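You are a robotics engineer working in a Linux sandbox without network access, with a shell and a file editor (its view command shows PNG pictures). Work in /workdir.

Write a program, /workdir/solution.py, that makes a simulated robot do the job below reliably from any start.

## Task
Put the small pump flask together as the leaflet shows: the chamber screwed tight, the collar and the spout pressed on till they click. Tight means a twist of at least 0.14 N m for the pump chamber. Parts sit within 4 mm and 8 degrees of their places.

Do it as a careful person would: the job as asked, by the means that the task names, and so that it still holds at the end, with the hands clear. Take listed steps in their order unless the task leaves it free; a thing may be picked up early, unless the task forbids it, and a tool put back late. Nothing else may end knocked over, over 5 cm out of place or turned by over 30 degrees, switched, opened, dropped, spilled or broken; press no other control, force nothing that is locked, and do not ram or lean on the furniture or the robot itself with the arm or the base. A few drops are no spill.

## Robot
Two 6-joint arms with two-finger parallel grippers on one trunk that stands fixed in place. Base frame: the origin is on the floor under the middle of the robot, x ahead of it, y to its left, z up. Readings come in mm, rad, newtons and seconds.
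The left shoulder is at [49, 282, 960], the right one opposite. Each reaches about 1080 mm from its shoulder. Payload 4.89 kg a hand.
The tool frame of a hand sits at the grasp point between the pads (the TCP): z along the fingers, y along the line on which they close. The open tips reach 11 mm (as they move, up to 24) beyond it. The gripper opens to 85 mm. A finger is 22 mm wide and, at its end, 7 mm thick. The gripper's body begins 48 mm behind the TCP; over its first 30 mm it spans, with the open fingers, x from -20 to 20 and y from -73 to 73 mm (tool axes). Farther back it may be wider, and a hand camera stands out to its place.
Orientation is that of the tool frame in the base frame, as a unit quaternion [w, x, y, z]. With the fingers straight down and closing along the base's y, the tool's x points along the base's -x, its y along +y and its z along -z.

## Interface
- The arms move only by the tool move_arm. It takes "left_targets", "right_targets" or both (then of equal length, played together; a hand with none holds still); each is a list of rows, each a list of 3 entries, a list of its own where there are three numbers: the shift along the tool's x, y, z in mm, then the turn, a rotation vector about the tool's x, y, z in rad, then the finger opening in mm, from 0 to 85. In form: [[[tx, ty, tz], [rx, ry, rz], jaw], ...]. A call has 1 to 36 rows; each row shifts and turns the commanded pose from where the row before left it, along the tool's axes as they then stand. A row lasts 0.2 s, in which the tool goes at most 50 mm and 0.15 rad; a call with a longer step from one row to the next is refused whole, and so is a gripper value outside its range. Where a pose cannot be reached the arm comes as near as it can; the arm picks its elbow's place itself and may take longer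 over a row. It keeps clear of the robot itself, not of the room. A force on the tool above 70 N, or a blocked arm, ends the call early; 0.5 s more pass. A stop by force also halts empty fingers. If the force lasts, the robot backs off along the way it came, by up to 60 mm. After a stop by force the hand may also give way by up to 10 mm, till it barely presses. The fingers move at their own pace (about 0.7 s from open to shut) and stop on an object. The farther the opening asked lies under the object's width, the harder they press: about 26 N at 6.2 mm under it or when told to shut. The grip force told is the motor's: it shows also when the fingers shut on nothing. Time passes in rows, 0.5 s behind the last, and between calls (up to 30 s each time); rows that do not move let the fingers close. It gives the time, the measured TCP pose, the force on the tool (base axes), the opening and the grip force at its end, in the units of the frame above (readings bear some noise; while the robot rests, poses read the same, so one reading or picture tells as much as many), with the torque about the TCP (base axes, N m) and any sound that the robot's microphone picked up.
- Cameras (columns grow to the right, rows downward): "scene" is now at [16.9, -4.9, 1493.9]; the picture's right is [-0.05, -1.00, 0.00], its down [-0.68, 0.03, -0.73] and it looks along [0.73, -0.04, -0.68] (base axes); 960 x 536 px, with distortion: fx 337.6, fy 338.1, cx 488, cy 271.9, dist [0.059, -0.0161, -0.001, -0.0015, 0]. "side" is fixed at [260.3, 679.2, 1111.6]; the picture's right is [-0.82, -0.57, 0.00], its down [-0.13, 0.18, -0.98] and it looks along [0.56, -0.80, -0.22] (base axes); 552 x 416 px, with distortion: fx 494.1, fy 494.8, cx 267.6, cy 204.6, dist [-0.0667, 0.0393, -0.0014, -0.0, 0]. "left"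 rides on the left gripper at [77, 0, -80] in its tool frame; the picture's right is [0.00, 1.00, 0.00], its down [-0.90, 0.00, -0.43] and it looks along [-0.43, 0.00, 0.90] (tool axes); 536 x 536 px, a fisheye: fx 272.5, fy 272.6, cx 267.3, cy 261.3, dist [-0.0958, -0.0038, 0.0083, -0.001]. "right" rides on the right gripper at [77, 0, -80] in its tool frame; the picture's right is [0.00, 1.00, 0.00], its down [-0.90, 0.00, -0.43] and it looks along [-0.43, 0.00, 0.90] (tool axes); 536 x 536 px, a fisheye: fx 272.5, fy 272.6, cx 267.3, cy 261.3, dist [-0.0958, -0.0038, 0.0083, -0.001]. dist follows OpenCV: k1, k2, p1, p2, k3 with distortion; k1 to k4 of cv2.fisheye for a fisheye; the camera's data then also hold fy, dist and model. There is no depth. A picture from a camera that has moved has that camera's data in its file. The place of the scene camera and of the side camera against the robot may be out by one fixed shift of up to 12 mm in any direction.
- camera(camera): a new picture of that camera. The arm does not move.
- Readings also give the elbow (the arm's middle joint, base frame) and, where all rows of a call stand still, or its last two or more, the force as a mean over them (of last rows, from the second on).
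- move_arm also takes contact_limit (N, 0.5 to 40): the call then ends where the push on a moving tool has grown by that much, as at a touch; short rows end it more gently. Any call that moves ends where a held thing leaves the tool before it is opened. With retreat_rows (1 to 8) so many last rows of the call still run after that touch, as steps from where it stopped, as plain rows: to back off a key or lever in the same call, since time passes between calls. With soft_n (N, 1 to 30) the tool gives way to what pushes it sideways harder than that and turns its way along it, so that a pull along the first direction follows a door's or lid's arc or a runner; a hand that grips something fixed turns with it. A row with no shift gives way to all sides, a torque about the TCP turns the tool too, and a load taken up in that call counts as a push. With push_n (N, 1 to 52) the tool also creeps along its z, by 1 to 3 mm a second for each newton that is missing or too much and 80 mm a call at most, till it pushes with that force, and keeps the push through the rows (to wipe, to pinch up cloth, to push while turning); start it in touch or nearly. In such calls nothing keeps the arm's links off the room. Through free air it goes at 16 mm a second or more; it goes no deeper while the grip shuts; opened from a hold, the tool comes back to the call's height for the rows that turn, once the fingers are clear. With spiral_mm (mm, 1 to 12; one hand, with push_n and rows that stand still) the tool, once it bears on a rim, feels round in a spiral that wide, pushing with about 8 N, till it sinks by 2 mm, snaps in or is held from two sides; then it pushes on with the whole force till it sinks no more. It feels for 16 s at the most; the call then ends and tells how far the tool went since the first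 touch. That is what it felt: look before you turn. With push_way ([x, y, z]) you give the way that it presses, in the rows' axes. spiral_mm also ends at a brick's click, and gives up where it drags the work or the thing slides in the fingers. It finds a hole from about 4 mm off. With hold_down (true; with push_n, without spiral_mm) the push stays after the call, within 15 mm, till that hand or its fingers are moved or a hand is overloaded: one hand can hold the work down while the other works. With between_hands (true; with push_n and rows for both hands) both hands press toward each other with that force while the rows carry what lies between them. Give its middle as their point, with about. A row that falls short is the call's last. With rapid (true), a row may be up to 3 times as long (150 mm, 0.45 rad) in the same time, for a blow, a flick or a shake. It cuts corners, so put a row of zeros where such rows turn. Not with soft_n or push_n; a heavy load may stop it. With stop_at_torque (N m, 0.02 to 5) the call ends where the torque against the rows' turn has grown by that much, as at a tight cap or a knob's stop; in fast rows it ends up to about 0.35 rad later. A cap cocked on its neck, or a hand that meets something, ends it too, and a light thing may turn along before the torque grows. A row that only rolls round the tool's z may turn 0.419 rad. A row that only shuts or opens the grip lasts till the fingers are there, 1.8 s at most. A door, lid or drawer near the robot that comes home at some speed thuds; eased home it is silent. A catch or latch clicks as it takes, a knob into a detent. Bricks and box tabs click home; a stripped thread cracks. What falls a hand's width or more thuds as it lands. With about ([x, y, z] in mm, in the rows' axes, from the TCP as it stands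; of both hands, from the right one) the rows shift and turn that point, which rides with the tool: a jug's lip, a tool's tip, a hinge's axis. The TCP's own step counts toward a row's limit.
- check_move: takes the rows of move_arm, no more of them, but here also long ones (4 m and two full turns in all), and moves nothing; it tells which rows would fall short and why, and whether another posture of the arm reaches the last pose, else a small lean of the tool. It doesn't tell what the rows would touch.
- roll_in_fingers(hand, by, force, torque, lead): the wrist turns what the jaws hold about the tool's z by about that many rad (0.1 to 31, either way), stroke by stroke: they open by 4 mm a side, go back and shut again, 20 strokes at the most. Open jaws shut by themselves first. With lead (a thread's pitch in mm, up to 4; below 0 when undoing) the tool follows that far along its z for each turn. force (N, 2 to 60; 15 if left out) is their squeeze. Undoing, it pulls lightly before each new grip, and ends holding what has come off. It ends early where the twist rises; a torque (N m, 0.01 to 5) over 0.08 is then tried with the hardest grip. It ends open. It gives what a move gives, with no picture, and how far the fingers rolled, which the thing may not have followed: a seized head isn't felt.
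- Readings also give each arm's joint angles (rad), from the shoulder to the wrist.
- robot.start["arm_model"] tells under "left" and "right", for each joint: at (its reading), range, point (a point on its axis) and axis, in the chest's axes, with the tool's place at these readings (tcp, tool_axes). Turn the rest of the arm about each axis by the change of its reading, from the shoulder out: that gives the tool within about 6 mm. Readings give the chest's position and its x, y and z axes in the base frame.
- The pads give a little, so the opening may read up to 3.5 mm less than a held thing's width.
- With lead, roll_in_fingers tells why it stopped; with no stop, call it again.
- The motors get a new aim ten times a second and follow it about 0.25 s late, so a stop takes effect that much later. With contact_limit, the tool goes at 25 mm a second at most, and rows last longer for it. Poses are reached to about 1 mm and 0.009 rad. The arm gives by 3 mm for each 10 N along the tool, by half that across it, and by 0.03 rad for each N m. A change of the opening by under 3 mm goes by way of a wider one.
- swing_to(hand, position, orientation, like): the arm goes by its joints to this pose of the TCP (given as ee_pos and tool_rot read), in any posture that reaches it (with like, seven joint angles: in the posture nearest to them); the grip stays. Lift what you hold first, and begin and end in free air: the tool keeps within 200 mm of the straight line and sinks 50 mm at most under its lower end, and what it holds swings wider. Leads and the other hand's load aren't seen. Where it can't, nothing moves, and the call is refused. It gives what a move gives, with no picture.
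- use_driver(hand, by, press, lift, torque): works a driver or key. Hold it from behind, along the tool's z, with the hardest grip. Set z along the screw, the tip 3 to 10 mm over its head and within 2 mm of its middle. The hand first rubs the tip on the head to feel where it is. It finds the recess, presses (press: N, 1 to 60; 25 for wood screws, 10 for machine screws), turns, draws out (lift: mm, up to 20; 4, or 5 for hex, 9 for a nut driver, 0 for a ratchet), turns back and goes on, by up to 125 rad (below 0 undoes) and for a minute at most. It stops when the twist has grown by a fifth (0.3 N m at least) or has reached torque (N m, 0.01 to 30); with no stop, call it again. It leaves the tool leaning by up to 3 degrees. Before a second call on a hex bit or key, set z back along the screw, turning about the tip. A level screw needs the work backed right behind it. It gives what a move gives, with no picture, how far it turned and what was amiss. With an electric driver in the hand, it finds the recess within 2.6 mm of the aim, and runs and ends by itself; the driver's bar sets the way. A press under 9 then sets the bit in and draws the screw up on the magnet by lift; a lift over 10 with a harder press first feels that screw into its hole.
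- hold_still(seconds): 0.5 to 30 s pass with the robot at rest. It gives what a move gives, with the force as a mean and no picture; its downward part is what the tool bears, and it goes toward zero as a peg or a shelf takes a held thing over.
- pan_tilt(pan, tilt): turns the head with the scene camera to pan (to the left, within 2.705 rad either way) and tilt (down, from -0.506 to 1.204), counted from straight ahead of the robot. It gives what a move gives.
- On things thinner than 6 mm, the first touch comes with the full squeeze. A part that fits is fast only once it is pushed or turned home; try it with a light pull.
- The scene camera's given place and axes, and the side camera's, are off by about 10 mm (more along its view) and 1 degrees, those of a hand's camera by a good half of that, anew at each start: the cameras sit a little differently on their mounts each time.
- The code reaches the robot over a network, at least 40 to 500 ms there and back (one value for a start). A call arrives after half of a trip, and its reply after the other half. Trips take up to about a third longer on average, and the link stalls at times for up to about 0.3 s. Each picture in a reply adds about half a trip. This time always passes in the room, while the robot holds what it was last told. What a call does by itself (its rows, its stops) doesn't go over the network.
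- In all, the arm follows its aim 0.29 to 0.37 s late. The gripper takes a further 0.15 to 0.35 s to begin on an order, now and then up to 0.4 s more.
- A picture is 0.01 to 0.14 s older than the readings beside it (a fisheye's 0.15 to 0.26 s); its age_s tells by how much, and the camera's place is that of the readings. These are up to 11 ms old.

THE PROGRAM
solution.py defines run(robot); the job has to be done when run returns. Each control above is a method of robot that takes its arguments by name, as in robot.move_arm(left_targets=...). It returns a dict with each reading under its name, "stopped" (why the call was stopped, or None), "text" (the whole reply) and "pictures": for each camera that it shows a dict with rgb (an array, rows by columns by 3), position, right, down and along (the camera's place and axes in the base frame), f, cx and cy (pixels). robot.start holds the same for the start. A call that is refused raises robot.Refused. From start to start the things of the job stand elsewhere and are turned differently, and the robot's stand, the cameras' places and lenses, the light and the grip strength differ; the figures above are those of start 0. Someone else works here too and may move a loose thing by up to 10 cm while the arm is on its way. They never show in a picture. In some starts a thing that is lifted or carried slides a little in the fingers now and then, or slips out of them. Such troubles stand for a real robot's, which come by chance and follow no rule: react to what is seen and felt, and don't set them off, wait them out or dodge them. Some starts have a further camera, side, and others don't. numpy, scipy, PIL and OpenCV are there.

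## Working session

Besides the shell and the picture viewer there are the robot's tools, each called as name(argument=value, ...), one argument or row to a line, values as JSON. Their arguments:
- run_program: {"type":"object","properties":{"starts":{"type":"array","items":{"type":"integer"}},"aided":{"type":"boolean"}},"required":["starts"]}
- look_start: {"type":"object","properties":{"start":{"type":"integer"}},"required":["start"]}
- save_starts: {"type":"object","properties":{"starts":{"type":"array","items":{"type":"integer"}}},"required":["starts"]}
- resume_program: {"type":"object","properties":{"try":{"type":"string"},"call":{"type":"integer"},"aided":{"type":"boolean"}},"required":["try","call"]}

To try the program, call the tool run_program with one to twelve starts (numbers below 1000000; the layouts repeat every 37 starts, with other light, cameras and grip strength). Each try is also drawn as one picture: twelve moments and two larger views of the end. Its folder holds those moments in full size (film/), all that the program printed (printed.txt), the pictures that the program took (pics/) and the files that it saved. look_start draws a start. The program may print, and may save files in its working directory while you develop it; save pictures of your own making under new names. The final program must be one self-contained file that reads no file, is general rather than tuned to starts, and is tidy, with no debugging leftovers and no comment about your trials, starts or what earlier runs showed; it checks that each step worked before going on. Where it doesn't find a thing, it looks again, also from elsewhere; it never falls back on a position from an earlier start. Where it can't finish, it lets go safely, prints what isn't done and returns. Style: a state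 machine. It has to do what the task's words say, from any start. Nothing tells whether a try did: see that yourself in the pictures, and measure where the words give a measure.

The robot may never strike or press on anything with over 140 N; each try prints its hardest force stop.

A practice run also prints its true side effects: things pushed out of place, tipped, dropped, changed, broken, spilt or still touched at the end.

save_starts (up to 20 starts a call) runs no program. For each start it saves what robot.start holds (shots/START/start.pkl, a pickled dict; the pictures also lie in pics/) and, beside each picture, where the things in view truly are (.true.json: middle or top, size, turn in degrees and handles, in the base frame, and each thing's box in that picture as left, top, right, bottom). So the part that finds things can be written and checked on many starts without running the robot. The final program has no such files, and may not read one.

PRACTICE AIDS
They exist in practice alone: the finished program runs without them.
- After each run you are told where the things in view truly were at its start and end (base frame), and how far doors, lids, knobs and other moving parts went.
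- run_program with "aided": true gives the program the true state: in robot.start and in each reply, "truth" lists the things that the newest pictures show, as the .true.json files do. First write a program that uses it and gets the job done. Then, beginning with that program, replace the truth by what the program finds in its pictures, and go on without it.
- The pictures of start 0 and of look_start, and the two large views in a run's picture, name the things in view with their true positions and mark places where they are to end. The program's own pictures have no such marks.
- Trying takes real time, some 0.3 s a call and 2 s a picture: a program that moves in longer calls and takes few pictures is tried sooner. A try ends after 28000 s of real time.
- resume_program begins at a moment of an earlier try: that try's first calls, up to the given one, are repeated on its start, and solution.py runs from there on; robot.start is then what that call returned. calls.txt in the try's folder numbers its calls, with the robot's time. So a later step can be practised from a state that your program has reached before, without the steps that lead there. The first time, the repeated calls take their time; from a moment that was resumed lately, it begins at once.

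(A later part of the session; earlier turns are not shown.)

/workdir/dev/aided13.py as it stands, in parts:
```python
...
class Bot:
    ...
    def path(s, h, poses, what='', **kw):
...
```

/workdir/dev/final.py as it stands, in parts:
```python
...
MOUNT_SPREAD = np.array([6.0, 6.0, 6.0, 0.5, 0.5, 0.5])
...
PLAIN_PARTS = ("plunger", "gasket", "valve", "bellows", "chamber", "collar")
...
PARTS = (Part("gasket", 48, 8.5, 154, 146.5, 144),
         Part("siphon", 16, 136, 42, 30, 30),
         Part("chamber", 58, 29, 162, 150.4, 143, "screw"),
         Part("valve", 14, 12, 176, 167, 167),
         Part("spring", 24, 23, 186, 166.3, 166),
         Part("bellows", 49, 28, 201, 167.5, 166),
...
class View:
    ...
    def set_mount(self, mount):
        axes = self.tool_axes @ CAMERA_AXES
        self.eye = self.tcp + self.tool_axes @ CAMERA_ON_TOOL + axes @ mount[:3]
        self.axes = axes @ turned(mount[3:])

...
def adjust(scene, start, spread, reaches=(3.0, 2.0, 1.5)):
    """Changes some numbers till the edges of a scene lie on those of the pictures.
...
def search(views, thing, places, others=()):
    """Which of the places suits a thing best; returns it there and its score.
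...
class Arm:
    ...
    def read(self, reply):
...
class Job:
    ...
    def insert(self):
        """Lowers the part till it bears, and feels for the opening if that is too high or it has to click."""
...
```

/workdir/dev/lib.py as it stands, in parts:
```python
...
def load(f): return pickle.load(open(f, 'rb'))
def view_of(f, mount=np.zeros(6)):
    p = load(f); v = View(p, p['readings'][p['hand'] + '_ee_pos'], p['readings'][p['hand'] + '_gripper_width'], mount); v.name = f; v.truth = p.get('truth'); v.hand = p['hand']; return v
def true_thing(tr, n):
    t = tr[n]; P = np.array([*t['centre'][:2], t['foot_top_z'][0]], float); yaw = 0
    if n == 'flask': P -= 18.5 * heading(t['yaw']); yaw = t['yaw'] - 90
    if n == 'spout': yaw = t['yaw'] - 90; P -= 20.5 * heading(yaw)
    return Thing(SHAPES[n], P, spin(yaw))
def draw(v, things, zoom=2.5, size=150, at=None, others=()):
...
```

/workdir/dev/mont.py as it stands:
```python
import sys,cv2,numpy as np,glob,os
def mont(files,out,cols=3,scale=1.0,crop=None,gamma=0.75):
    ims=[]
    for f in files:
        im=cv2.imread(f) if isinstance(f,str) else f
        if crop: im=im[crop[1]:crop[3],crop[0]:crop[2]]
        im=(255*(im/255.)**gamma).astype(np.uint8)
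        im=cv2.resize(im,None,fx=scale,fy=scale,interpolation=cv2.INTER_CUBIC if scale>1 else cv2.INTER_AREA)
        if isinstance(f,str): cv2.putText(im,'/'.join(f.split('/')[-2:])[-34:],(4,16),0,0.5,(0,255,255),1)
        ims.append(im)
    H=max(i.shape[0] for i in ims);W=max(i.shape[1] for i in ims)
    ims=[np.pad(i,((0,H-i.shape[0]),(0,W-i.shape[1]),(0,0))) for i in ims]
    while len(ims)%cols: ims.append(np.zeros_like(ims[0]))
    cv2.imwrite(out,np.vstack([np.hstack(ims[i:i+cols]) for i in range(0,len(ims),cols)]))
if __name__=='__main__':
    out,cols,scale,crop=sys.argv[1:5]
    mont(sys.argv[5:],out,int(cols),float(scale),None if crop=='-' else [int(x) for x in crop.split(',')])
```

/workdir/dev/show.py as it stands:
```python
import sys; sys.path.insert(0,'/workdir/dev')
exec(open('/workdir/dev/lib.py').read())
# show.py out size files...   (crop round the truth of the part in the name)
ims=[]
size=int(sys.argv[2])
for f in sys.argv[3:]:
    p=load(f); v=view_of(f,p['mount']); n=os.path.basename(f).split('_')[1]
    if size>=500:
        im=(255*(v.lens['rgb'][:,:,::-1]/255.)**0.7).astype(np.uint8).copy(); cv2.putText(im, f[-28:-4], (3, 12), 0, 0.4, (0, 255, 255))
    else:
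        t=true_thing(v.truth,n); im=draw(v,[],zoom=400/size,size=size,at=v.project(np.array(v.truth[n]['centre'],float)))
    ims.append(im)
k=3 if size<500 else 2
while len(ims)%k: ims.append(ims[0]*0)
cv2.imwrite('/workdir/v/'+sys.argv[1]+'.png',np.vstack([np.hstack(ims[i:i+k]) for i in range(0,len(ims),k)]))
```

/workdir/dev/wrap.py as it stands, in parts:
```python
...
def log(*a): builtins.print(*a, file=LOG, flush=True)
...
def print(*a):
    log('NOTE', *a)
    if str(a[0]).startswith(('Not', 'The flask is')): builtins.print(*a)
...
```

```bash
cd /workdir && sed -n '448,500p' runs/019_start2/log.txt | cut -c1-200; ls runs/019_start2/*spout*.pkl | head; grep -n "spout" runs/019_start10/log.txt | tail -12 | cut -c1-200
```

```text
== approach spout @275
  #276 [606] r 1r  [810.4, 6.8, 1023.5] y30 p20 F [-1.2  0.7 -0.4] Tz 0.02 w 66.4  
  #277 [610] r 16r  [599.6, -329.9, 1060.0] y-0 p10 F [-0.3 -0.4 -0.3] Tz 0.0 w 66.4  
   plan left [709.   19.6 770.8] y-70 p40 cost 115
  #279 [614] l 15r  [709.0, 18.5, 1023.6] y-70 p40 F [ 0.3 -0.7  0.1] Tz 0.01 w 34.9  
  #280 pic 057_spout_approach
     seek spout 0.61 [714.1   4.6 740. ] y111 
   -> flask err [0.6 0.6 0. ] y-1 spout err [-0.2  0.7  0. ] y-0 cpu 3
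== descend spout @280
  #281 [624] l 36r contact [709.4, 19.8, 844.6] y-69 p40 F [-0.5 -0.2  0. ] Tz 0.02 w 34.9  
  #282 [626] l 6r contact [709.4, 19.7, 825.1] y-69 p40 F [ 0.1  0.4 -0.1] Tz 0.0 w 34.9  
  #283 pic 058_spout_descend
     seek spout 0.47 [714.3   5.2 740. ] y111 
   -> flask err [0.6 0.6 0. ] y-1 spout err [-0.1  1.3  0. ] y0 cpu 2
== grasp spout @283
  #284 [631] l 7r contact [707.3, 20.7, 801.2] y-69 p40 F [-0.   0.1 -0.3] Tz 0.01 w 34.9  
  #285 [634] l 13r contact [708.7, 21.4, 770.3] y-68 p40 F [-0.   0.1 -0.2] Tz -0.03 w 34.9  
  #286 [636] l 3r  [708.7, 21.4, 770.3] y-68 p40 F [ 0.5 -0.2  0. ] Tz 0.0 w 20.8  
  #287 pic 059_spout_grasp
  #288 [638] l 5r  [708.4, 21.2, 785.3] y-68 p40 F [ 0.7 -0.5 -0.5] Tz 0.03 w 17.8  
  #289 [640] l 5r  [708.8, 22.0, 829.7] y-68 p40 F [-0.5  0.7 -0.7] Tz -0.01 w 17.8  
   -> flask err [0.6 0.6 0. ] y-1 spout err [ 1.1 -0.8 14.4] y1 tilt 1 cpu 0
== carry spout @289
  #291 [643] l 11r  [708.7, 22.7, 1035.6] y-68 p40 F [-0.2  0.4 -0.6] Tz 0.0 w 17.8  
  #292 [646] l 13r  [762.7, -37.4, 1033.1] y12 p40 F [ 0.1  0.4 -0.3] Tz -0.02 w 17.8  
  #293 pic 060_spout_carry
     seek flask 0.41 [814.4   9.3 740. ] y-166 
   -> flask err [-0.1  0.4  0. ] y-0 spout err [-1.3  0.7 31.9] y0 tilt 4 cpu 1
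== aim spout @293
  #294 [649] l 4r  [741.2, -8.8, 1024.8] y13 p43 F [0.  0.3 0.2] Tz 0.01 w 17.8  
  #295 [654] l 25r contact [740.8, -9.5, 930.6] y13 p43 F [-0.8 -0.6  0.4] Tz 0.01 w 17.8 the force on the tool changed by as much 
   -> flask err [-0.1  0.4  0. ] y-0 spout err [-3.3 -1.  39.3] y1 tilt 15 cpu 0
NOTE spout: the hand met something on its way
== recover spout @295
  #296 [658] l 15r contact [740.8, -9.3, 976.3] y13 p43 F [ 0.7 -0.5 -0.5] Tz -0.02 w 17.8  
== carry spout @296
  #298 [659] l 3r  [740.6, -8.4, 1024.8] y13 p43 F [-0.1 -0.5  0.7] Tz 0.01 w 17.8  
  #299 [660] l 4r  [763.7, -40.2, 1023.7] y13 p43 F [ 0.3  0.1 -0.1] Tz 0.01 w 17.8  
  #300 pic 061_spout_carry
     seek flask 0.41 [814.2   9.  740. ] y-166 
   -> flask err [-0.3  0.1  0. ] y-0 spout err [-3.5 -0.9 38.8] y0 tilt 17 cpu 2
== aim spout @300
  #301 [664] l 4r  [740.9, -9.2, 1024.4] y13 p44 F [-0.3  0.3 -0.1] Tz 0.02 w 17.8  
  #302 [669] l 24r contact [739.8, -8.8, 926.9] y13 p44 F [ 0.8 -0.8 -0.1] Tz 0.02 w 17.8 the force on the tool changed by as much 
   -> flask err [-0.3  0.1  0. ] y-0 spout err [-6.1 -1.4 43.3] y1 tilt 26 cpu 0
NOTE spout: the hand met something on its way
== recover spout @302
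  #303 [672] l 15r contact [739.7, -9.2, 973.1] y13 p44 F [0.7 0.5 0.3] Tz 0.0 w 17.8  
== carry spout @303
  #305 [674] l 3r  [740.6, -9.4, 1024.6] y13 p43 F [ 0.3 -0.7 -0.4] Tz 0.01 w 17.8  
  #306 [675] l 4r  [763.1, -38.8, 1023.5] y13 p44 F [ 0.6 -0.3 -0. ] Tz -0.01 w 17.8  
  #307 pic 062_spout_carry
     seek flask 0.41 [814.1   9.1 740. ] y-166 
runs/019_start2/057_spout_approach.pkl
runs/019_start2/058_spout_descend.pkl
runs/019_start2/059_spout_grasp.pkl
runs/019_start2/060_spout_carry.pkl
runs/019_start2/061_spout_carry.pkl
runs/019_start2/062_spout_carry.pkl
runs/019_start2/063_spout_carry.pkl
runs/019_start2/064_spout_carry.pkl
runs/019_start2/065_spout_carry.pkl
runs/019_start2/066_spout_carry.pkl
467:   -> flask err [-0.3  0.6  0. ] y1 spout err [-0.2  0.2 -0.5] y-1 cpu 0
468:== carry spout @287
471:  #291 pic 060_spout_carry
473:   -> flask err [-0.6  0.5  0. ] y1 spout err [ 0.  -0.5  0.2] y-0 tilt 1 cpu 2
474:== aim spout @291
478:  #295 pic 061_spout_aim
481:   -> flask err [-0.2  0.4  0. ] y1 spout err [-0.4 -0.6  0.4] y-1 cpu 0
482:== insert spout @296
484:== release spout @297
487:== check spout @299
488:  #300 pic 062_spout_check
490:     seek spout 0.41 [799.1  12.  880. ] y177 
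```

```bash
cd /workdir && export OMP_NUM_THREADS=1 && python dev/show.py s2 536 runs/019_start2/058*.pkl runs/019_start2/059*.pkl runs/019_start2/060*.pkl runs/019_start2/061*.pkl
```

```text
(no output)
```

View /workdir/v/s2.png

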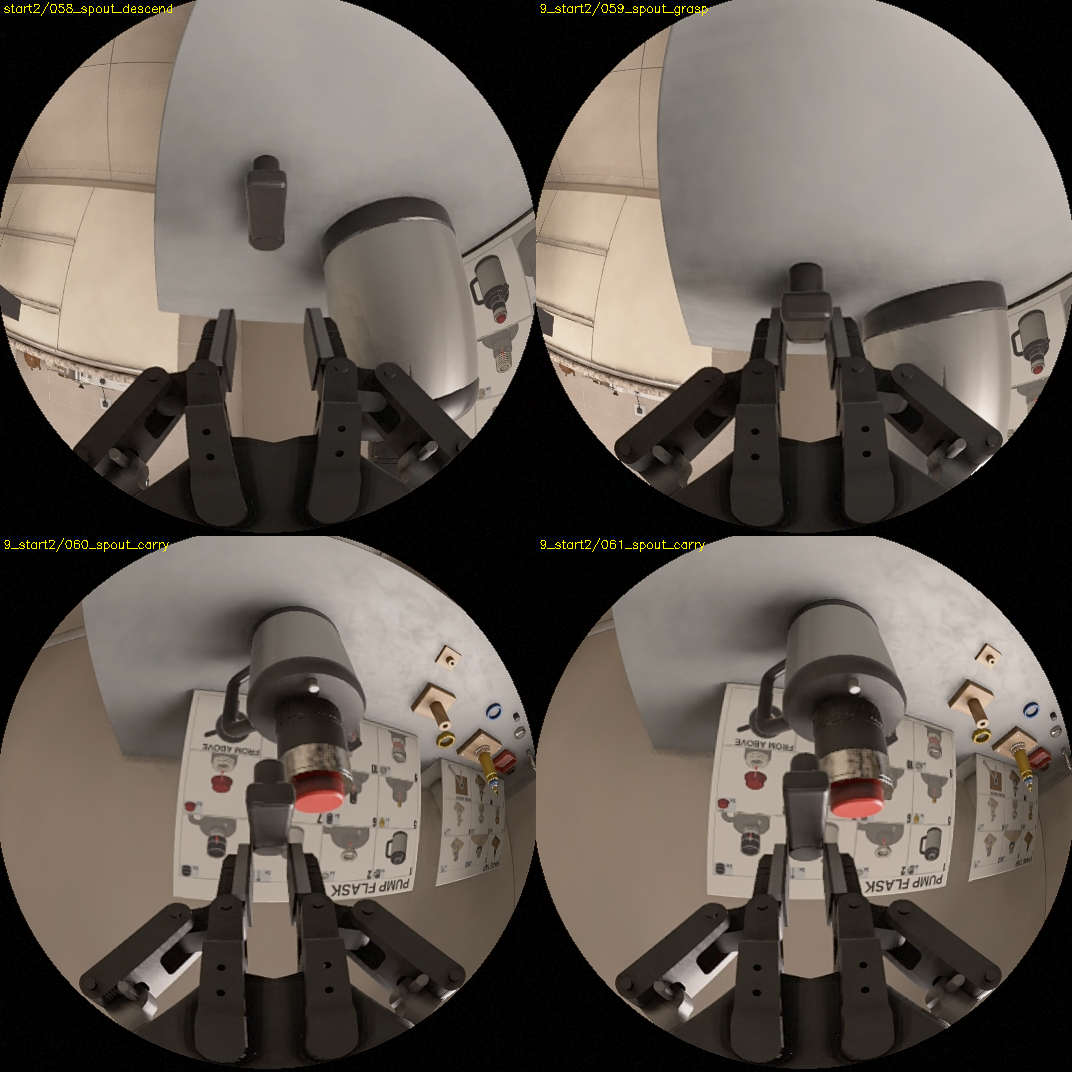

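```bash
cd /workdir && python - <<'E'
import re,glob
for f in sorted(glob.glob('runs/01[2-9]*/log.txt')):
    st=None;w0=None;out=[]
    for l in open(f):
        if l.startswith('=='): st=l.split()[1:3]
        m=re.search(r' w ([\d.]+)',l)
        if st and len(st)>1 and st[0] in('grasp','carry','aim','take','lift') and l.startswith('   ->'):
            m2=re.search(st[1]+r' err \[([^\]]*)\]( y-?\d+)?( tilt \d+)?',l)
            if m2:
                e=list(map(float,m2.group(1).split()))
                if abs(e[2])>2.5 or max(map(abs,e[:2]))>3.2 or (m2.group(3) and int(m2.group(3).split()[1])>3): out.append((st,e,m2.group(3),w))
        if m: w=m.group(1)
        if 'left the tool' in l: out.append((st,'DROP',l[:60].strip()))
    if out: print(f.split('/')[1]); [print('    ',*o) for o in out[:6]]
E
```

```text
013_start2
     None DROP [360.5] right go [ 830.52 -157.87 1028.  ] -> [832.3, -157.6
     None DROP NOTE [360] STOP bellows stopped in row 5 (right hand): the h
013_start4
     None DROP [417.3] right go [ 914.96 -201.29 1029.  ] -> [916.2, -200.0
     None DROP NOTE [417] STOP collar stopped in row 6 (right hand): the he
017_start0
     ['grasp', 'chamber'] [4.2, -0.8, -1.0] None 57.3
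     ['carry', 'spring'] [-0.3, 0.6, -3.4]  tilt 1 23.7
017_start10
     ['grasp', 'bellows'] [-86.4, 13.8, 0.0] None 0.1
017_start12
     ['aim', 'siphon'] [3.3, -3.3, 0.1] None 16.0
     ['carry', 'siphon'] [4.8, -3.1, 0.6] None 16.0
     ['aim', 'siphon'] [4.7, -4.0, 0.1] None 16.0
     ['carry', 'siphon'] [6.3, -4.8, 0.4]  tilt 1 16.0
     ['aim', 'siphon'] [6.2, -5.0, -0.1]  tilt 1 16.0
     ['carry', 'siphon'] [7.6, -4.5, 0.5]  tilt 1 16.0
017_start13
     ['grasp', 'chamber'] [5.5, -1.3, -2.0] None 57.3
     ['carry', 'valve'] [1.1, -0.4, 0.0]  tilt 4 14.0
     ['grasp', 'collar'] DROP #450 [994] r 5r  [888.2, -228.9, 788.9] y13 p20 F [-0.1  0
017_start18
     ['grasp', 'chamber'] [6.4, -0.8, -3.0] None 57.7
     ['aim', 'bellows'] [2.2, 2.1, -1.5]  tilt 4 47.9
     ['carry', 'collar'] DROP #484 [956] r 11r  [889.8, -87.6, 1027.5] y22 p20 F [0.2 0.
     ['grasp', 'collar'] [-5.0, 444.9, 5.0]  tilt 90 0.1
     ['grasp', 'collar'] [7.7, 433.8, 5.0]  tilt 90 52.0
     ['grasp', 'collar'] [7.3, 429.7, 5.0]  tilt 90 0.0
017_start19
     ['grasp', 'chamber'] [4.0, -2.8, -2.0] None 57.6
     ['carry', 'spout'] DROP #503 [959] l 9r  [725.1, -2.8, 1033.4] y-103 p20 F [-0.3 -
017_start9
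     ['aim', 'spring'] [0.4, 0.2, -3.2]  tilt 1 24.2
019_start10
     ['carry', 'spring'] [-2.3, 0.3, -3.7]  tilt 1 23.9
019_start14
     ['grasp', 'spring'] [-53.9, -1.9, 0.0] None 0.0
019_start16
     ['grasp', 'gasket'] [1.7, -1.1, 3.6]  tilt 17 48.9
     ['carry', 'gasket'] [2.1, 0.4, 3.0]  tilt 16 48.9
019_start2
     ['grasp', 'spout'] [1.1, -0.8, 14.4]  tilt 1 17.8
     ['carry', 'spout'] [-1.3, 0.7, 31.9]  tilt 4 17.8
     ['aim', 'spout'] [-3.3, -1.0, 39.3]  tilt 15 17.8
     ['carry', 'spout'] [-3.5, -0.9, 38.8]  tilt 17 17.8
     ['aim', 'spout'] [-6.1, -1.4, 43.3]  tilt 26 17.8
     ['carry', 'spout'] [-5.9, -1.5, 42.2]  tilt 26 17.8
019_start7
     ['carry', 'gasket'] DROP #31 [92] l 7r  [713.8, 10.5, 963.7] y-32 p20 F [-0.2  0.5
     ['grasp', 'gasket'] [-1.2, -0.2, 14.0]  tilt 179 36.7
     ['grasp', 'gasket'] [-0.2, 0.8, 14.0]  tilt 178 36.8
     ['grasp', 'gasket'] [-0.3, 0.1, 14.0]  tilt 180 57.0
     ['grasp', 'gasket'] [0.4, -0.2, 14.0]  tilt 180 57.4
     ['grasp', 'gasket'] [0.2, 1.6, 14.0]  tilt 179 36.8
```

```bash
cd /workdir && export OMP_NUM_THREADS=1 && cat > dev/e40.py <<'E'
import sys; sys.path.insert(0,'/workdir/dev')
exec(open('/workdir/dev/lib.py').read())
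for f in sorted(glob.glob('runs/019_start2/0[56]*spout*.pkl'))[:6]:
    p=load(f); print(f[-22:],p['readings'],p['held'] and p['held'][0],{k:v for k,v in p['truth']['spout'].items() if k in('centre','foot_top_z','tilt','yaw','size')})
ims=[]
for n in ('059','060','061'):
    f=glob.glob(f'runs/019_start2/{n}*.pkl')[0]; p=load(f); v=view_of(f,p['mount'])
    t=true_thing(v.truth,'spout'); ims.append(draw(v,[t],zoom=2.5,size=160,at=np.array([268,290.])))
cv2.imwrite('v/s2.png',np.hstack(ims))
E
python dev/e40.py
```

```text
057_spout_approach.pkl {'left_ee_pos': array([ 709. ,   18.5, 1023.6]), 'left_gripper_width': 34.9} None {'centre': [707.0, 23.0, 751.0], 'size': [21.0, 62.0, 22.0], 'yaw': -159.0, 'tilt': 0, 'foot_top_z': [740.0, 762.0]}
/058_spout_descend.pkl {'left_ee_pos': array([709.4,  19.7, 825.1]), 'left_gripper_width': 34.9} None {'centre': [707.0, 23.0, 751.0], 'size': [21.0, 62.0, 22.0], 'yaw': -159.0, 'tilt': 0, 'foot_top_z': [740.0, 762.0]}
t2/059_spout_grasp.pkl {'left_ee_pos': array([708.7,  21.4, 770.3]), 'left_gripper_width': 20.8} None {'centre': [708.0, 24.0, 751.0], 'size': [21.0, 62.0, 22.0], 'yaw': -158.0, 'tilt': 0, 'foot_top_z': [740.0, 762.0]}
t2/060_spout_carry.pkl {'left_ee_pos': array([ 762.7,  -37.4, 1033.1]), 'left_gripper_width': 17.8} [ 779.73  -33.83 1002.87] {'centre': [760.0, -39.0, 999.0], 'size': [21.0, 62.0, 22.0], 'yaw': -78.0, 'tilt': 4, 'foot_top_z': [985.0, 1012.0]}
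t2/061_spout_carry.pkl {'left_ee_pos': array([ 763.7,  -40.2, 1023.7]), 'left_gripper_width': 17.8} [ 780.51  -36.3  1008.33] {'centre': [764.0, -40.0, 988.0], 'size': [21.0, 62.0, 22.0], 'yaw': -77.0, 'tilt': 17, 'foot_top_z': [968.0, 1007.0]}
t2/062_spout_carry.pkl {'left_ee_pos': array([ 763.1,  -38.8, 1023.5]), 'left_gripper_width': 17.8} [ 780.07  -34.53 1006.87] {'centre': [766.0, -38.0, 987.0], 'size': [21.0, 62.0, 22.0], 'yaw': -76.0, 'tilt': 26, 'foot_top_z': [963.0, 1010.0]}
```

View /workdir/v/s2.png

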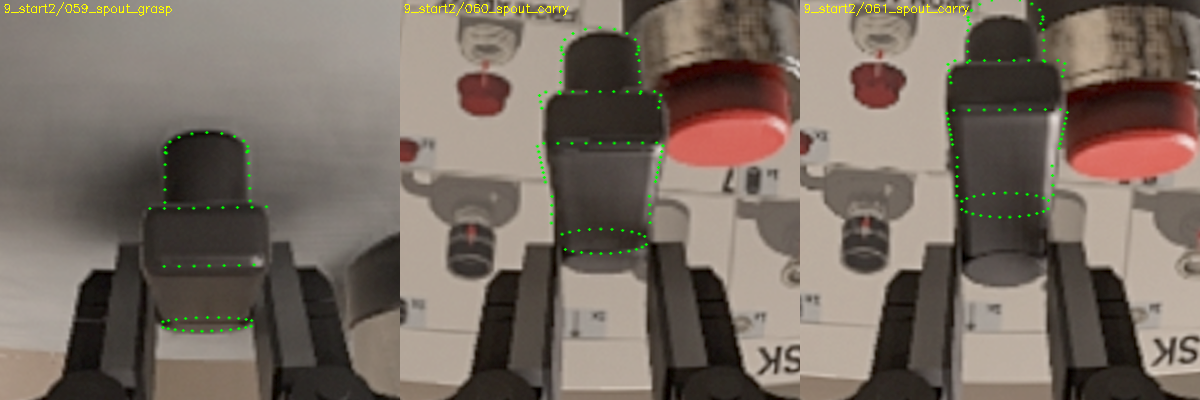

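```bash
cd /workdir && export OMP_NUM_THREADS=1 && cat > dev/e41.py <<'E'
import re,glob,sys,numpy as np,collections,math
np.set_printoptions(precision=1,suppress=True,linewidth=200)
R=collections.defaultdict(list); S=collections.defaultdict(list)
for f in sorted(sum([glob.glob(f'runs/{a}*/log.txt') for a in sys.argv[1:]],[])):
    st=None;yaw=0
    for l in open(f):
        if l.startswith('=='): st=l.split()[1:3]
        m=re.search(r'\] y(-?\d+) p\d',l)
        if m and l.startswith('  #'): yaw=float(m.group(1))
        if st and st[0]=='insert' and l.startswith('  #'):
            S[st[1]].append('S' if 'spiral' in l else '.')
        if st and st[0] in('descend','grasp','carry','aim') and l.startswith('   ->'):
            m2=re.search(st[1]+r' err \[([^\]]*)\]',l); m3=re.search(r'flask err \[([^\]]*)\]',l)
            if m2 and m3:
                e=np.array(list(map(float,m2.group(1).split()))); g=np.array(list(map(float,m3.group(1).split())))
                c,s=math.cos(math.radians(yaw)),math.sin(math.radians(yaw)); M=np.array([[c,s,0],[-s,c,0],[0,0,1]])
                if np.abs(e).max()<8: R[st[1],st[0]].append([*M@e,*(M@g)[:2],*(M@(e-g))[:2]])
for p in 'gasket siphon chamber valve spring bellows plunger collar spout'.split():
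    for s in('descend','grasp','carry','aim'):
        a=np.array(R[p,s])
        if len(a): print(f'{p:8}{s:8}',len(a),'part',a[:,:3].mean(0),'+-',a[:,:3].std(0),*(['flask',a[:,3:5].mean(0),'rel',a[:,5:].mean(0),'+-',a[:,5:].std(0)] if s=='aim' else []))
    print('   ',''.join(S[p]))
E
python dev/e41.py 017 019
```

```text
gasket  descend  9 part [0.9 0.2 0.2] +- [1.5 0.4 0.6]
gasket  grasp    21 part [ 1.8  0.  -0. ] +- [0.5 0.4 0.9]
gasket  carry    19 part [ 2.  -0.1 -0. ] +- [0.5 0.4 0.5]
gasket  aim      19 part [ 1.7 -0.1  0.3] +- [0.5 0.5 0.5] flask [0.1 0.3] rel [ 1.5 -0.4] +- [0.5 0.5]
    .S.S.S.S.S.S.S.S.S.S.S.S.S.S.S.S.S.S.S
siphon  descend  5 part [0.2 0.2 0. ] +- [0.4 0.4 0. ]
siphon  grasp    17 part [ 1.1 -0.1  0.2] +- [0.7 0.8 0.4]
siphon  carry    21 part [ 2.5 -0.5  0.4] +- [3.1 0.7 0.5]
siphon  aim      22 part [ 2.9 -0.5  0.4] +- [3.3 1.  0.6] flask [0.2 0. ] rel [ 2.7 -0.5] +- [3.4 0.9]
    .S..S....S.S..S.S..S..S.
chamber descend  5 part [ 0.2 -0.2  0. ] +- [0.2 0.3 0. ]
chamber grasp    28 part [ 1.5  0.2 -0.4] +- [1.6 0.6 0.8]
chamber carry    15 part [0.6 0.1 0.3] +- [0.3 0.5 0.4]
chamber aim      15 part [0.4 0.1 0.5] +- [0.4 0.4 0.4] flask [0.2 0.2] rel [ 0.2 -0.1] +- [0.5 0.5]
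    .S........S.S..S........S.
valve   descend  5 part [-0.3  0.1  0. ] +- [0.3 0.2 0. ]
valve   grasp    13 part [0.9 0.  0. ] +- [0.6 0.7 0.3]
valve   carry    15 part [ 1.   0.  -0.2] +- [0.6 0.4 0.5]
valve   aim      13 part [0.9 0.1 0.3] +- [0.5 0.5 0.5] flask [0.1 0.2] rel [ 0.9 -0.2] +- [0.4 0.6]
    .S.S...........S
spring  descend  6 part [-0.5 -0.   0. ] +- [0.6 0.2 0. ]
spring  grasp    13 part [0.2 0.4 0.1] +- [1.2 0.4 0.3]
spring  carry    13 part [ 0.   0.5 -0.7] +- [1.3 0.5 1.4]
spring  aim      13 part [ 0.1  0.3 -0.1] +- [1.1 0.5 1.1] flask [0.5 0.3] rel [-0.4 -0.1] +- [1.1 0.5]
    .............
bellows descend  5 part [0.3 0.3 0. ] +- [0.2 0.3 0. ]
bellows grasp    13 part [1.1 0.4 0.1] +- [0.5 0.2 0.3]
bellows carry    13 part [1.  0.3 0.1] +- [0.8 0.4 0.8]
bellows aim      13 part [0.7 0.4 0.1] +- [0.8 0.4 0.6] flask [0.5 0.3] rel [0.3 0.1] +- [0.6 0.5]
    ...S.S..S.S......
plunger descend  5 part [-0.   0.2  0. ] +- [0.1 0.4 0. ]
plunger grasp    13 part [0.6 0.2 0.3] +- [0.4 0.3 0.3]
plunger carry    13 part [0.5 0.2 0.4] +- [0.4 0.2 0.3]
plunger aim      13 part [0.2 0.2 0.4] +- [0.4 0.3 0.3] flask [0.4 0.4] rel [-0.2 -0.2] +- [0.6 0.6]
    .............
collar  descend  5 part [0.1 0.1 0. ] +- [0.5 0.4 0. ]
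collar  grasp    13 part [1.1 0.2 0.2] +- [0.4 0.4 0.3]
collar  carry    12 part [1.  0.2 0.3] +- [0.4 0.5 0.2]
collar  aim      12 part [0.7 0.2 0.4] +- [0.4 0.3 0.4] flask [0.3 0.4] rel [ 0.4 -0.2] +- [0.4 0.4]
    ....S........
spout   descend  5 part [-0.8  0.2  0. ] +- [0.3 0.2 0. ]
spout   grasp    16 part [-0.6  0.3 -0.1] +- [0.7 0.5 0.2]
spout   carry    7 part [0.5 0.1 0.5] +- [0.4 0.4 0.5]
spout   aim      7 part [ 0.4 -0.1  0.4] +- [0.6 0.5 0.4] flask [ 0.5 -0. ] rel [-0.1 -0.1] +- [0.5 0.8]
    .....S.S.
```

```bash
cd /workdir && export OMP_NUM_THREADS=1 && cat > dev/e42.py <<'E'
import sys; sys.path.insert(0,'/workdir/dev')
exec(open('/workdir/dev/lib.py').read())
ims=[]
n=sys.argv[1]
for f in sys.argv[2:]:
    f=glob.glob(f)[0]; p=load(f); v=view_of(f,p['mount'])
    t=true_thing(v.truth,n); ims.append(draw(v,[t],zoom=3.3,size=180))
cv2.imwrite('v/s2.png',np.vstack([np.hstack(ims[i:i+2]) for i in range(0,len(ims),2)]))
E
python dev/e42.py gasket 'runs/019_start16/011*pkl' 'runs/019_start13/011*pkl' 'runs/019_start16/013*pkl' 'runs/019_start13/013*pkl'
```

```text
(no output)
```

View /workdir/v/s2.png

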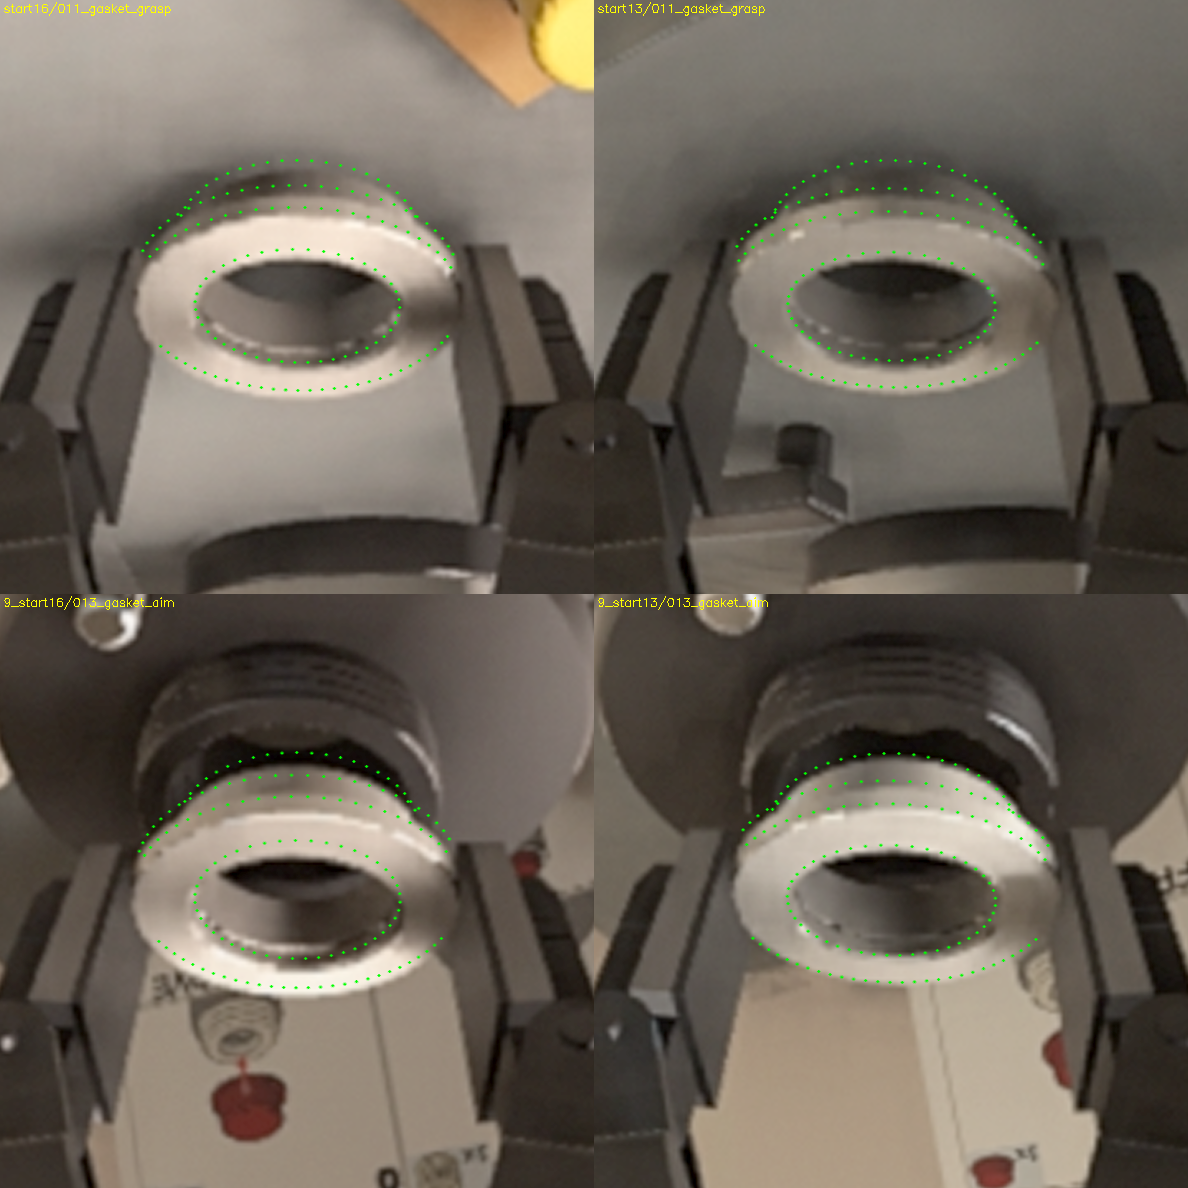

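```bash
cd /workdir && nproc && export OMP_NUM_THREADS=1 && cat > dev/e43.py <<'E'
import sys; sys.path.insert(0,'/workdir/dev')
exec(open('/workdir/dev/lib.py').read())
from multiprocessing import Pool
ORDER=[p.name for p in PARTS]
def one(a):
    run,hand=a
    fs=[f for f in sorted(glob.glob(run+'/*.pkl'))]
    S=[];V=[];m=None
    for f in fs:
        p=load(f)
        if p['hand']!=hand: continue
        _,part,state=os.path.basename(f)[:-4].split('_')
        if state!='survey': m=p['mount']
        if state=='survey' and int(os.path.basename(f)[:3])<=8:
            v=view_of(f); V.append(v)
            for n in PLAIN_PARTS:
                if n in v.truth:
                    t=true_thing(v.truth,n)
                    if np.linalg.norm(t.place-v.eye)<400: S.append((v,t,[true_thing(v.truth,'flask')],'far'))
        elif state in('descend','grasp','approach','take') and part in PLAIN_PARTS and part in p['truth'] and p['truth'][part]['tilt']==0 and p['truth'][part]['foot_top_z'][0]<750:
            v=view_of(f); V.append(v); S.append((v,true_thing(v.truth,part),[],state))
    if m is None or sum(s[3]!='far' for s in S)<4: return None
    def scene(x):
        for v in V: v.set_mount(x)
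        return [s[:3] for s in S]
    x,ag=adjust(scene,m,MOUNT_SPREAD,(4,3,2,1.5,1.5))
    return run,hand,m,x-m,ag,len(S)
if __name__=='__main__':
    R=[r for r in Pool(4).map(one,[(r,h) for r in sorted(glob.glob('runs/01[79]*')) for h in('left','right')]) if r]
    for r in R: print(r[0][5:],r[1],r[3],'%.2f'%r[4],r[5])
    D=np.array([r[3] for r in R]); print(D.mean(0),D.std(0))
E
time python dev/e43.py
```

```text
2
017_start0 left [ 0.04 -0.74  1.17 -0.04  0.02 -0.12] 0.51 19
017_start0 right [-0.08 -0.19  0.75  0.03 -0.06  0.28] 0.55 21
017_start10 left [ 0.04 -0.7   0.31 -0.09 -0.1   0.19] 0.61 20
017_start10 right [-0.13 -0.66  0.01 -0.14  0.03  0.19] 0.56 21
017_start11 left [-0.69  0.15  0.83  0.04 -0.05  0.36] 0.50 17
017_start13 left [-0.19 -0.17  0.61 -0.03 -0.02  0.08] 0.56 19
017_start13 right [ 0.11 -0.96 -0.02 -0.19 -0.1   0.18] 0.54 24
017_start14 left [ 0.51 -0.58  0.24 -0.08 -0.13  0.03] 0.59 30
017_start15 left [ 0.01 -1.48  0.06 -0.25  0.08 -0.23] 0.55 17
017_start16 left [ 0.24 -0.66  0.85 -0.11 -0.11  0.1 ] 0.57 19
017_start16 right [-0.57 -0.51  0.28 -0.08  0.17  0.13] 0.58 20
017_start17 left [ 0.02 -1.39  0.75 -0.26  0.05 -0.24] 0.49 20
017_start17 right [-0.31 -0.86  0.02 -0.19  0.06 -0.06] 0.59 23
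017_start18 left [ 0.5  -1.17  0.05 -0.26 -0.22  0.36] 0.58 18
017_start18 right [-0.1  -0.75  0.15 -0.09  0.04  0.01] 0.56 22
017_start19 left [-0.98 -0.93  0.39 -0.28  0.28 -0.12] 0.55 17
017_start19 right [-0.13 -0.76  0.26 -0.15  0.04 -0.  ] 0.56 23
017_start9 left [-0.96 -0.59  0.77 -0.16  0.14  0.09] 0.49 20
017_start9 right [-0.21 -0.67  0.71 -0.14  0.02 -0.14] 0.53 22
019_start10 left [ 0.08 -0.21 -0.38 -0.06 -0.1   0.21] 0.65 19
019_start10 right [-0.48 -0.23  0.41 -0.04  0.13  0.15] 0.57 19
019_start12 left [-0.01 -1.19  0.12 -0.28  0.01 -0.04] 0.60 19
019_start12 right [-0.89 -0.59  0.43 -0.16  0.17 -0.1 ] 0.52 21
019_start14 left [ 0.3  -0.37  0.26 -0.05 -0.08  0.02] 0.57 20
019_start14 right [ 0.09 -0.4   0.64 -0.08  0.09  0.16] 0.57 20
019_start18 left [ 0.63 -1.54 -0.03 -0.33 -0.23  0.32] 0.58 18
019_start18 right [-0.4  -0.6   0.17 -0.08  0.06  0.12] 0.56 23
019_start2 left [ 0.04 -0.31  0.7  -0.03 -0.03  0.06] 0.63 19
019_start2 right [ 0.08 -0.89  0.86 -0.11 -0.01  0.13] 0.49 21
[-0.12 -0.69  0.39 -0.13  0.    0.07] [0.41 0.4  0.36 0.09 0.11 0.16]
real	0m17.722s
user	0m22.874s
sys	0m3.434s
```

```bash
cd /workdir && grep -h " go " runs/013_start5/log.txt | sed -n 18,44p | cut -c1-210; sed -n 36,44p runs/019_start16/calls.txt | cut -c1-300; grep -h -A2 "== insert gasket" runs/01[79]*/log.txt | grep "^  #" | cut -c1-190 | head -24
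```

```text
[43.5] left go [808.19   8.19 926.81] -> [806.9, 8.2, 926.7] F [-0.07, -0.07, -0.36] T [0.01, -0.02, 0.0] w 47.4 g 37.3  
[46.6] left go [808.19   8.19 917.81] -> [808.2, 7.8, 920.2] F [-0.1, -0.2, 2.0] T [0.02, -0.03, -0.01] w 47.4 g 37.4  
[48.1] left go [808.19   8.19 903.81] -> [807.9, 7.8, 919.9] F [-0.3, 1.0, 0.8] T [-0.04, 0.0, 0.0] w 47.4 g 37.3 stopped in row 4 (left hand): the force on the tool changed by as much as w 
[68.2] left go [809.5   7.7 915.7] -> [809.3, 7.7, 915.3] F [-6.4, -1.1, 8.1] T [-0.15, 0.14, -0.05] w 47.4 g 37.4  
[73.2] left go [809.5   7.7 960.7] -> [810.0, 9.3, 956.5] F [0.8, 0.0, -1.0] T [0.02, -0.01, 0.0] w 56.0 g 0.1  
[75.1] left go [ 809.5    7.7 1010. ] -> [808.8, 9.3, 1003.4] F [0.7, -0.3, 0.3] T [-0.03, -0.02, 0.01] w 85.6 g 0.0  
[77.3] left go [ 861.32  230.58 1010.  ] -> [865.9, 231.4, 1005.0] F [-0.1, 0.6, -0.2] T [-0.03, -0.01, 0.01] w 32.4 g 0.0  
[78.9] left go [861.32 230.58 965.87] -> [866.4, 231.0, 960.3] F [0.01, 0.01, -0.16] T [-0.06, 0.01, 0.02] w 32.4 g 0.1  
[80.4] left go [861.32 230.58 940.87] -> [865.3, 229.9, 934.8] F [-0.5, 0.1, 0.3] T [0.0, 0.01, 0.0] w 32.4 g 0.0  
[83.1] left go [861.32 230.58 910.87] -> [866.3, 229.1, 911.5] F [-0.1, 0.2, 0.9] T [-0.04, 0.03, 0.0] w 32.4 g 0.1 stopped in row 8 (left hand): the force on the tool changed by as much as w 
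[87.8] left go [866.3 229.1 926.5] -> [867.4, 229.5, 926.6] F [-0.8, 0.7, -0.1] T [0.01, 0.01, -0.02] w 15.4 g 38.2  
[89.7] left go [866.3 229.1 971.5] -> [866.8, 232.0, 972.5] F [-0.2, -0.6, -0.2] T [0.02, 0.03, -0.01] w 15.4 g 37.5  
[91.6] left go [ 866.3  229.1 1134. ] -> [866.7, 230.5, 1134.1] F [0.0, -0.2, -0.2] T [0.0, 0.04, -0.01] w 15.4 g 38.3  
[93.7] left go [ 812.37    6.15 1134.  ] -> [811.9, 8.7, 1133.4] F [0.4, -0.4, -0.5] T [0.03, 0.0, 0.01] w 15.4 g 38.4  
[95.8] left go [ 812.37    6.15 1081.79] -> [812.5, 8.6, 1082.1] F [0.11, 0.05, -0.44] T [0.0, 0.01, -0.01] w 15.4 g 37.3  
[97.3] left go [ 812.37    6.15 1068.79] -> [811.8, 7.8, 1069.2] F [0.1, -0.3, 0.0] T [-0.02, -0.01, 0.0] w 15.4 g 37.5  
[99.4] left go [ 812.37    6.15 1061.79] -> [811.8, 9.0, 1062.2] F [-0.09, 0.19, -0.53] T [0.0, 0.01, 0.0] w 15.4 g 38.1  
[102.5] left go [ 812.37    6.15 1052.79] -> [812.6, 7.9, 1054.0] F [-0.3, -0.2, 0.1] T [-0.01, 0.0, -0.01] w 15.4 g 37.5  
[107.6] left go [812.37   6.15 950.79] -> [811.4, 8.3, 949.7] F [-0.2, -0.1, -1.0] T [-0.04, -0.03, 0.02] w 15.4 g 38.2  
[110.9] left go [812.37   6.15 920.79] -> [812.3, 7.1, 937.2] F [0.8, -1.1, 1.5] T [-0.04, -0.04, 0.01] w 15.4 g 37.8 stopped in row 13 (left hand): the force on the tool changed by as much as  
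[119.4] left go [812.4   6.7 973.7] -> [813.1, 6.0, 973.7] F [0.6, -0.3, -0.3] T [-0.03, 0.03, 0.01] w 24.0 g 0.1  
[121.9] left go [ 812.4    6.7 1010. ] -> [812.8, 6.2, 1009.5] F [0.9, -0.4, -0.2] T [0.0, 0.0, 0.01] w 85.0 g 0.0  
[123.6] left go [ 862.69  124.01 1010.  ] -> [863.7, 121.5, 1007.4] F [-0.1, 0.2, -0.6] T [0.02, -0.02, -0.03] w 74.1 g 0.0  
[125.9] left go [862.69 124.01 842.29] -> [862.3, 125.0, 840.8] F [0.31, 0.3, -0.36] T [0.0, 0.01, -0.02] w 74.1 g 0.0  
[127.4] left go [862.69 124.01 817.29] -> [861.2, 124.0, 816.3] F [-0.2, -0.7, 0.0] T [0.02, -0.02, -0.01] w 74.1 g 0.0  
[129.9] left go [862.69 124.01 787.29] -> [862.2, 124.1, 786.7] F [-0.4, 0.5, -0.5] T [-0.01, 0.0, 0.02] w 74.1 g 0.0  
[134.7] left go [862.69 124.01 802.29] -> [861.8, 123.6, 802.0] F [0.1, -0.2, 0.0] T [0.02, 0.02, 0.01] w 57.6 g 37.6  
36 101.8 s move_arm
37 102.0 s camera
38 104.7 s move_arm
39 106.9 s move_arm
40 124.4 s move_arm
41 126.7 s move_arm
42 129.4 s move_arm
43 129.7 s camera
44 133.8 s move_arm
  #40 [104] l 18r contact [842.4, 18.4, 923.1] y-27 p18 F [-0.1 -0.3  0.4] Tz 0.0 w 47.5 the force on the tool changed by as much 
  #41 [109] l 3r push_n,spiral_,push_wa [843.3, 17.2, 915.0] y-28 p18 F [-0.4 -1.7  5. ] Tz -0.06 w 47.5 it sank and bears again, or is held from {'the left tool went since the first touch':
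  #40 [101] l 19r contact [836.5, 13.4, 919.6] y-28 p19 F [ 0.9 -0.6  1. ] Tz 0.02 w 47.3 the force on the tool changed by as much 
  #41 [118] l 3r push_n,spiral_,push_wa [837.9, 13.2, 915.9] y-26 p20 F [-0.6 -0.7  6.7] Tz -0.08 w 47.3  {'the left tool went since the first touch': [1.3, 0.1, -2.9]}
  #40 [118] l 18r contact [814.4, 13.3, 919.8] y-28 p19 F [ 1.  -0.2 -0.4] Tz -0.03 w 46.7 the force on the tool changed by as much 
  #41 [136] l 3r push_n,spiral_,push_wa [812.9, 14.2, 915.6] y-26 p20 F [-1.  -0.7  6.8] Tz -0.04 w 46.7  {'the left tool went since the first touch': [-1.5, 1.2, 0.1]}
  #60 [171] l 19r contact [910.2, -20.4, 921.5] y-27 p20 F [ 1.3 -0.2  0.1] Tz -0.05 w 46.9 the force on the tool changed by as much 
  #61 [188] l 3r push_n,spiral_,push_wa [912.3, -21.5, 916.3] y-28 p19 F [-0.4 -0.2  6.8] Tz -0.07 w 46.9  {'the left tool went since the first touch': [2.0, -1.0, -5.0]}
  #40 [112] l 19r contact [856.8, 21.1, 920.0] y-26 p19 F [ 1.4 -1.   0.8] Tz -0.02 w 46.8 the force on the tool changed by as much 
  #41 [130] l 3r push_n,spiral_,push_wa [856.9, 21.3, 915.6] y-25 p19 F [-0.7  0.   6.7] Tz 0.02 w 46.8  {'the left tool went since the first touch': [-0.1, 0.3, -4.2]}
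  #40 [104] l 19r contact [838.8, 10.7, 921.6] y-28 p20 F [ 1.5 -0.8  0.5] Tz 0.0 w 47.4 the force on the tool changed by as much 
  #41 [106] l 3r push_n,spiral_,push_wa [838.9, 10.5, 915.7] y-28 p20 F [-0.8 -0.2  4.1] Tz -0.02 w 47.4 it sank and bears again, or is held from {'the left tool went since the first touch':
  #40 [107] l 19r contact [813.2, 14.2, 920.2] y-28 p19 F [ 0.9 -0.4 -0.6] Tz -0.03 w 46.7 the force on the tool changed by as much 
  #41 [125] l 3r push_n,spiral_,push_wa [813.3, 14.0, 915.8] y-29 p19 F [-1.  -1.   6.7] Tz 0.05 w 46.7  {'the left tool went since the first touch': [-0.3, 0.2, -3.9]}
  #40 [108] l 19r contact [831.0, 13.8, 921.3] y-28 p19 F [-0.1  0.4  0.7] Tz 0.0 w 47.2 the force on the tool changed by as much 
  #41 [126] l 3r push_n,spiral_,push_wa [833.5, 12.7, 916.8] y-25 p19 F [ 0.5 -0.9  6.7] Tz -0.02 w 47.2  {'the left tool went since the first touch': [2.0, -0.9, -3.3]}
  #40 [104] l 19r contact [831.7, 12.7, 920.4] y-28 p19 F [-0.6 -0.1  0.4] Tz 0.0 w 46.8 the force on the tool changed by as much 
  #41 [121] l 3r push_n,spiral_,push_wa [832.6, 11.8, 915.3] y-28 p20 F [-1.1 -0.2  6.6] Tz 0.02 w 46.8  {'the left tool went since the first touch': [0.4, -0.6, -4.3]}
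  #40 [101] l 18r contact [877.5, 22.4, 920.3] y-26 p20 F [1.3 0.  0.3] Tz 0.01 w 47.0 the force on the tool changed by as much 
  #41 [119] l 3r push_n,spiral_,push_wa [878.2, 22.3, 915.4] y-25 p20 F [ 0.  -0.6  6.7] Tz -0.03 w 47.0  {'the left tool went since the first touch': [0.6, 0.1, -4.6]}
  #40 [98] l 19r contact [864.4, 15.6, 921.4] y-27 p20 F [ 1.4 -0.8  1.5] Tz 0.01 w 47.7 the force on the tool changed by as much 
  #41 [101] l 3r push_n,spiral_,push_wa [865.2, 15.0, 916.0] y-27 p20 F [ 0.9 -0.   4.9] Tz 0.0 w 47.7 it sank and bears again, or is held from {'the left tool went since the first touch': [
  #40 [121] l 19r contact [876.8, 15.6, 921.8] y-26 p19 F [0.2 0.  0.7] Tz 0.02 w 46.8 the force on the tool changed by as much 
  #41 [127] l 3r push_n,spiral_,push_wa [878.8, 15.0, 915.9] y-26 p20 F [1.7 0.  5.8] Tz 0.05 w 46.8 it sank and bears again, or is held from {'the left tool went since the first touch': [1.
```

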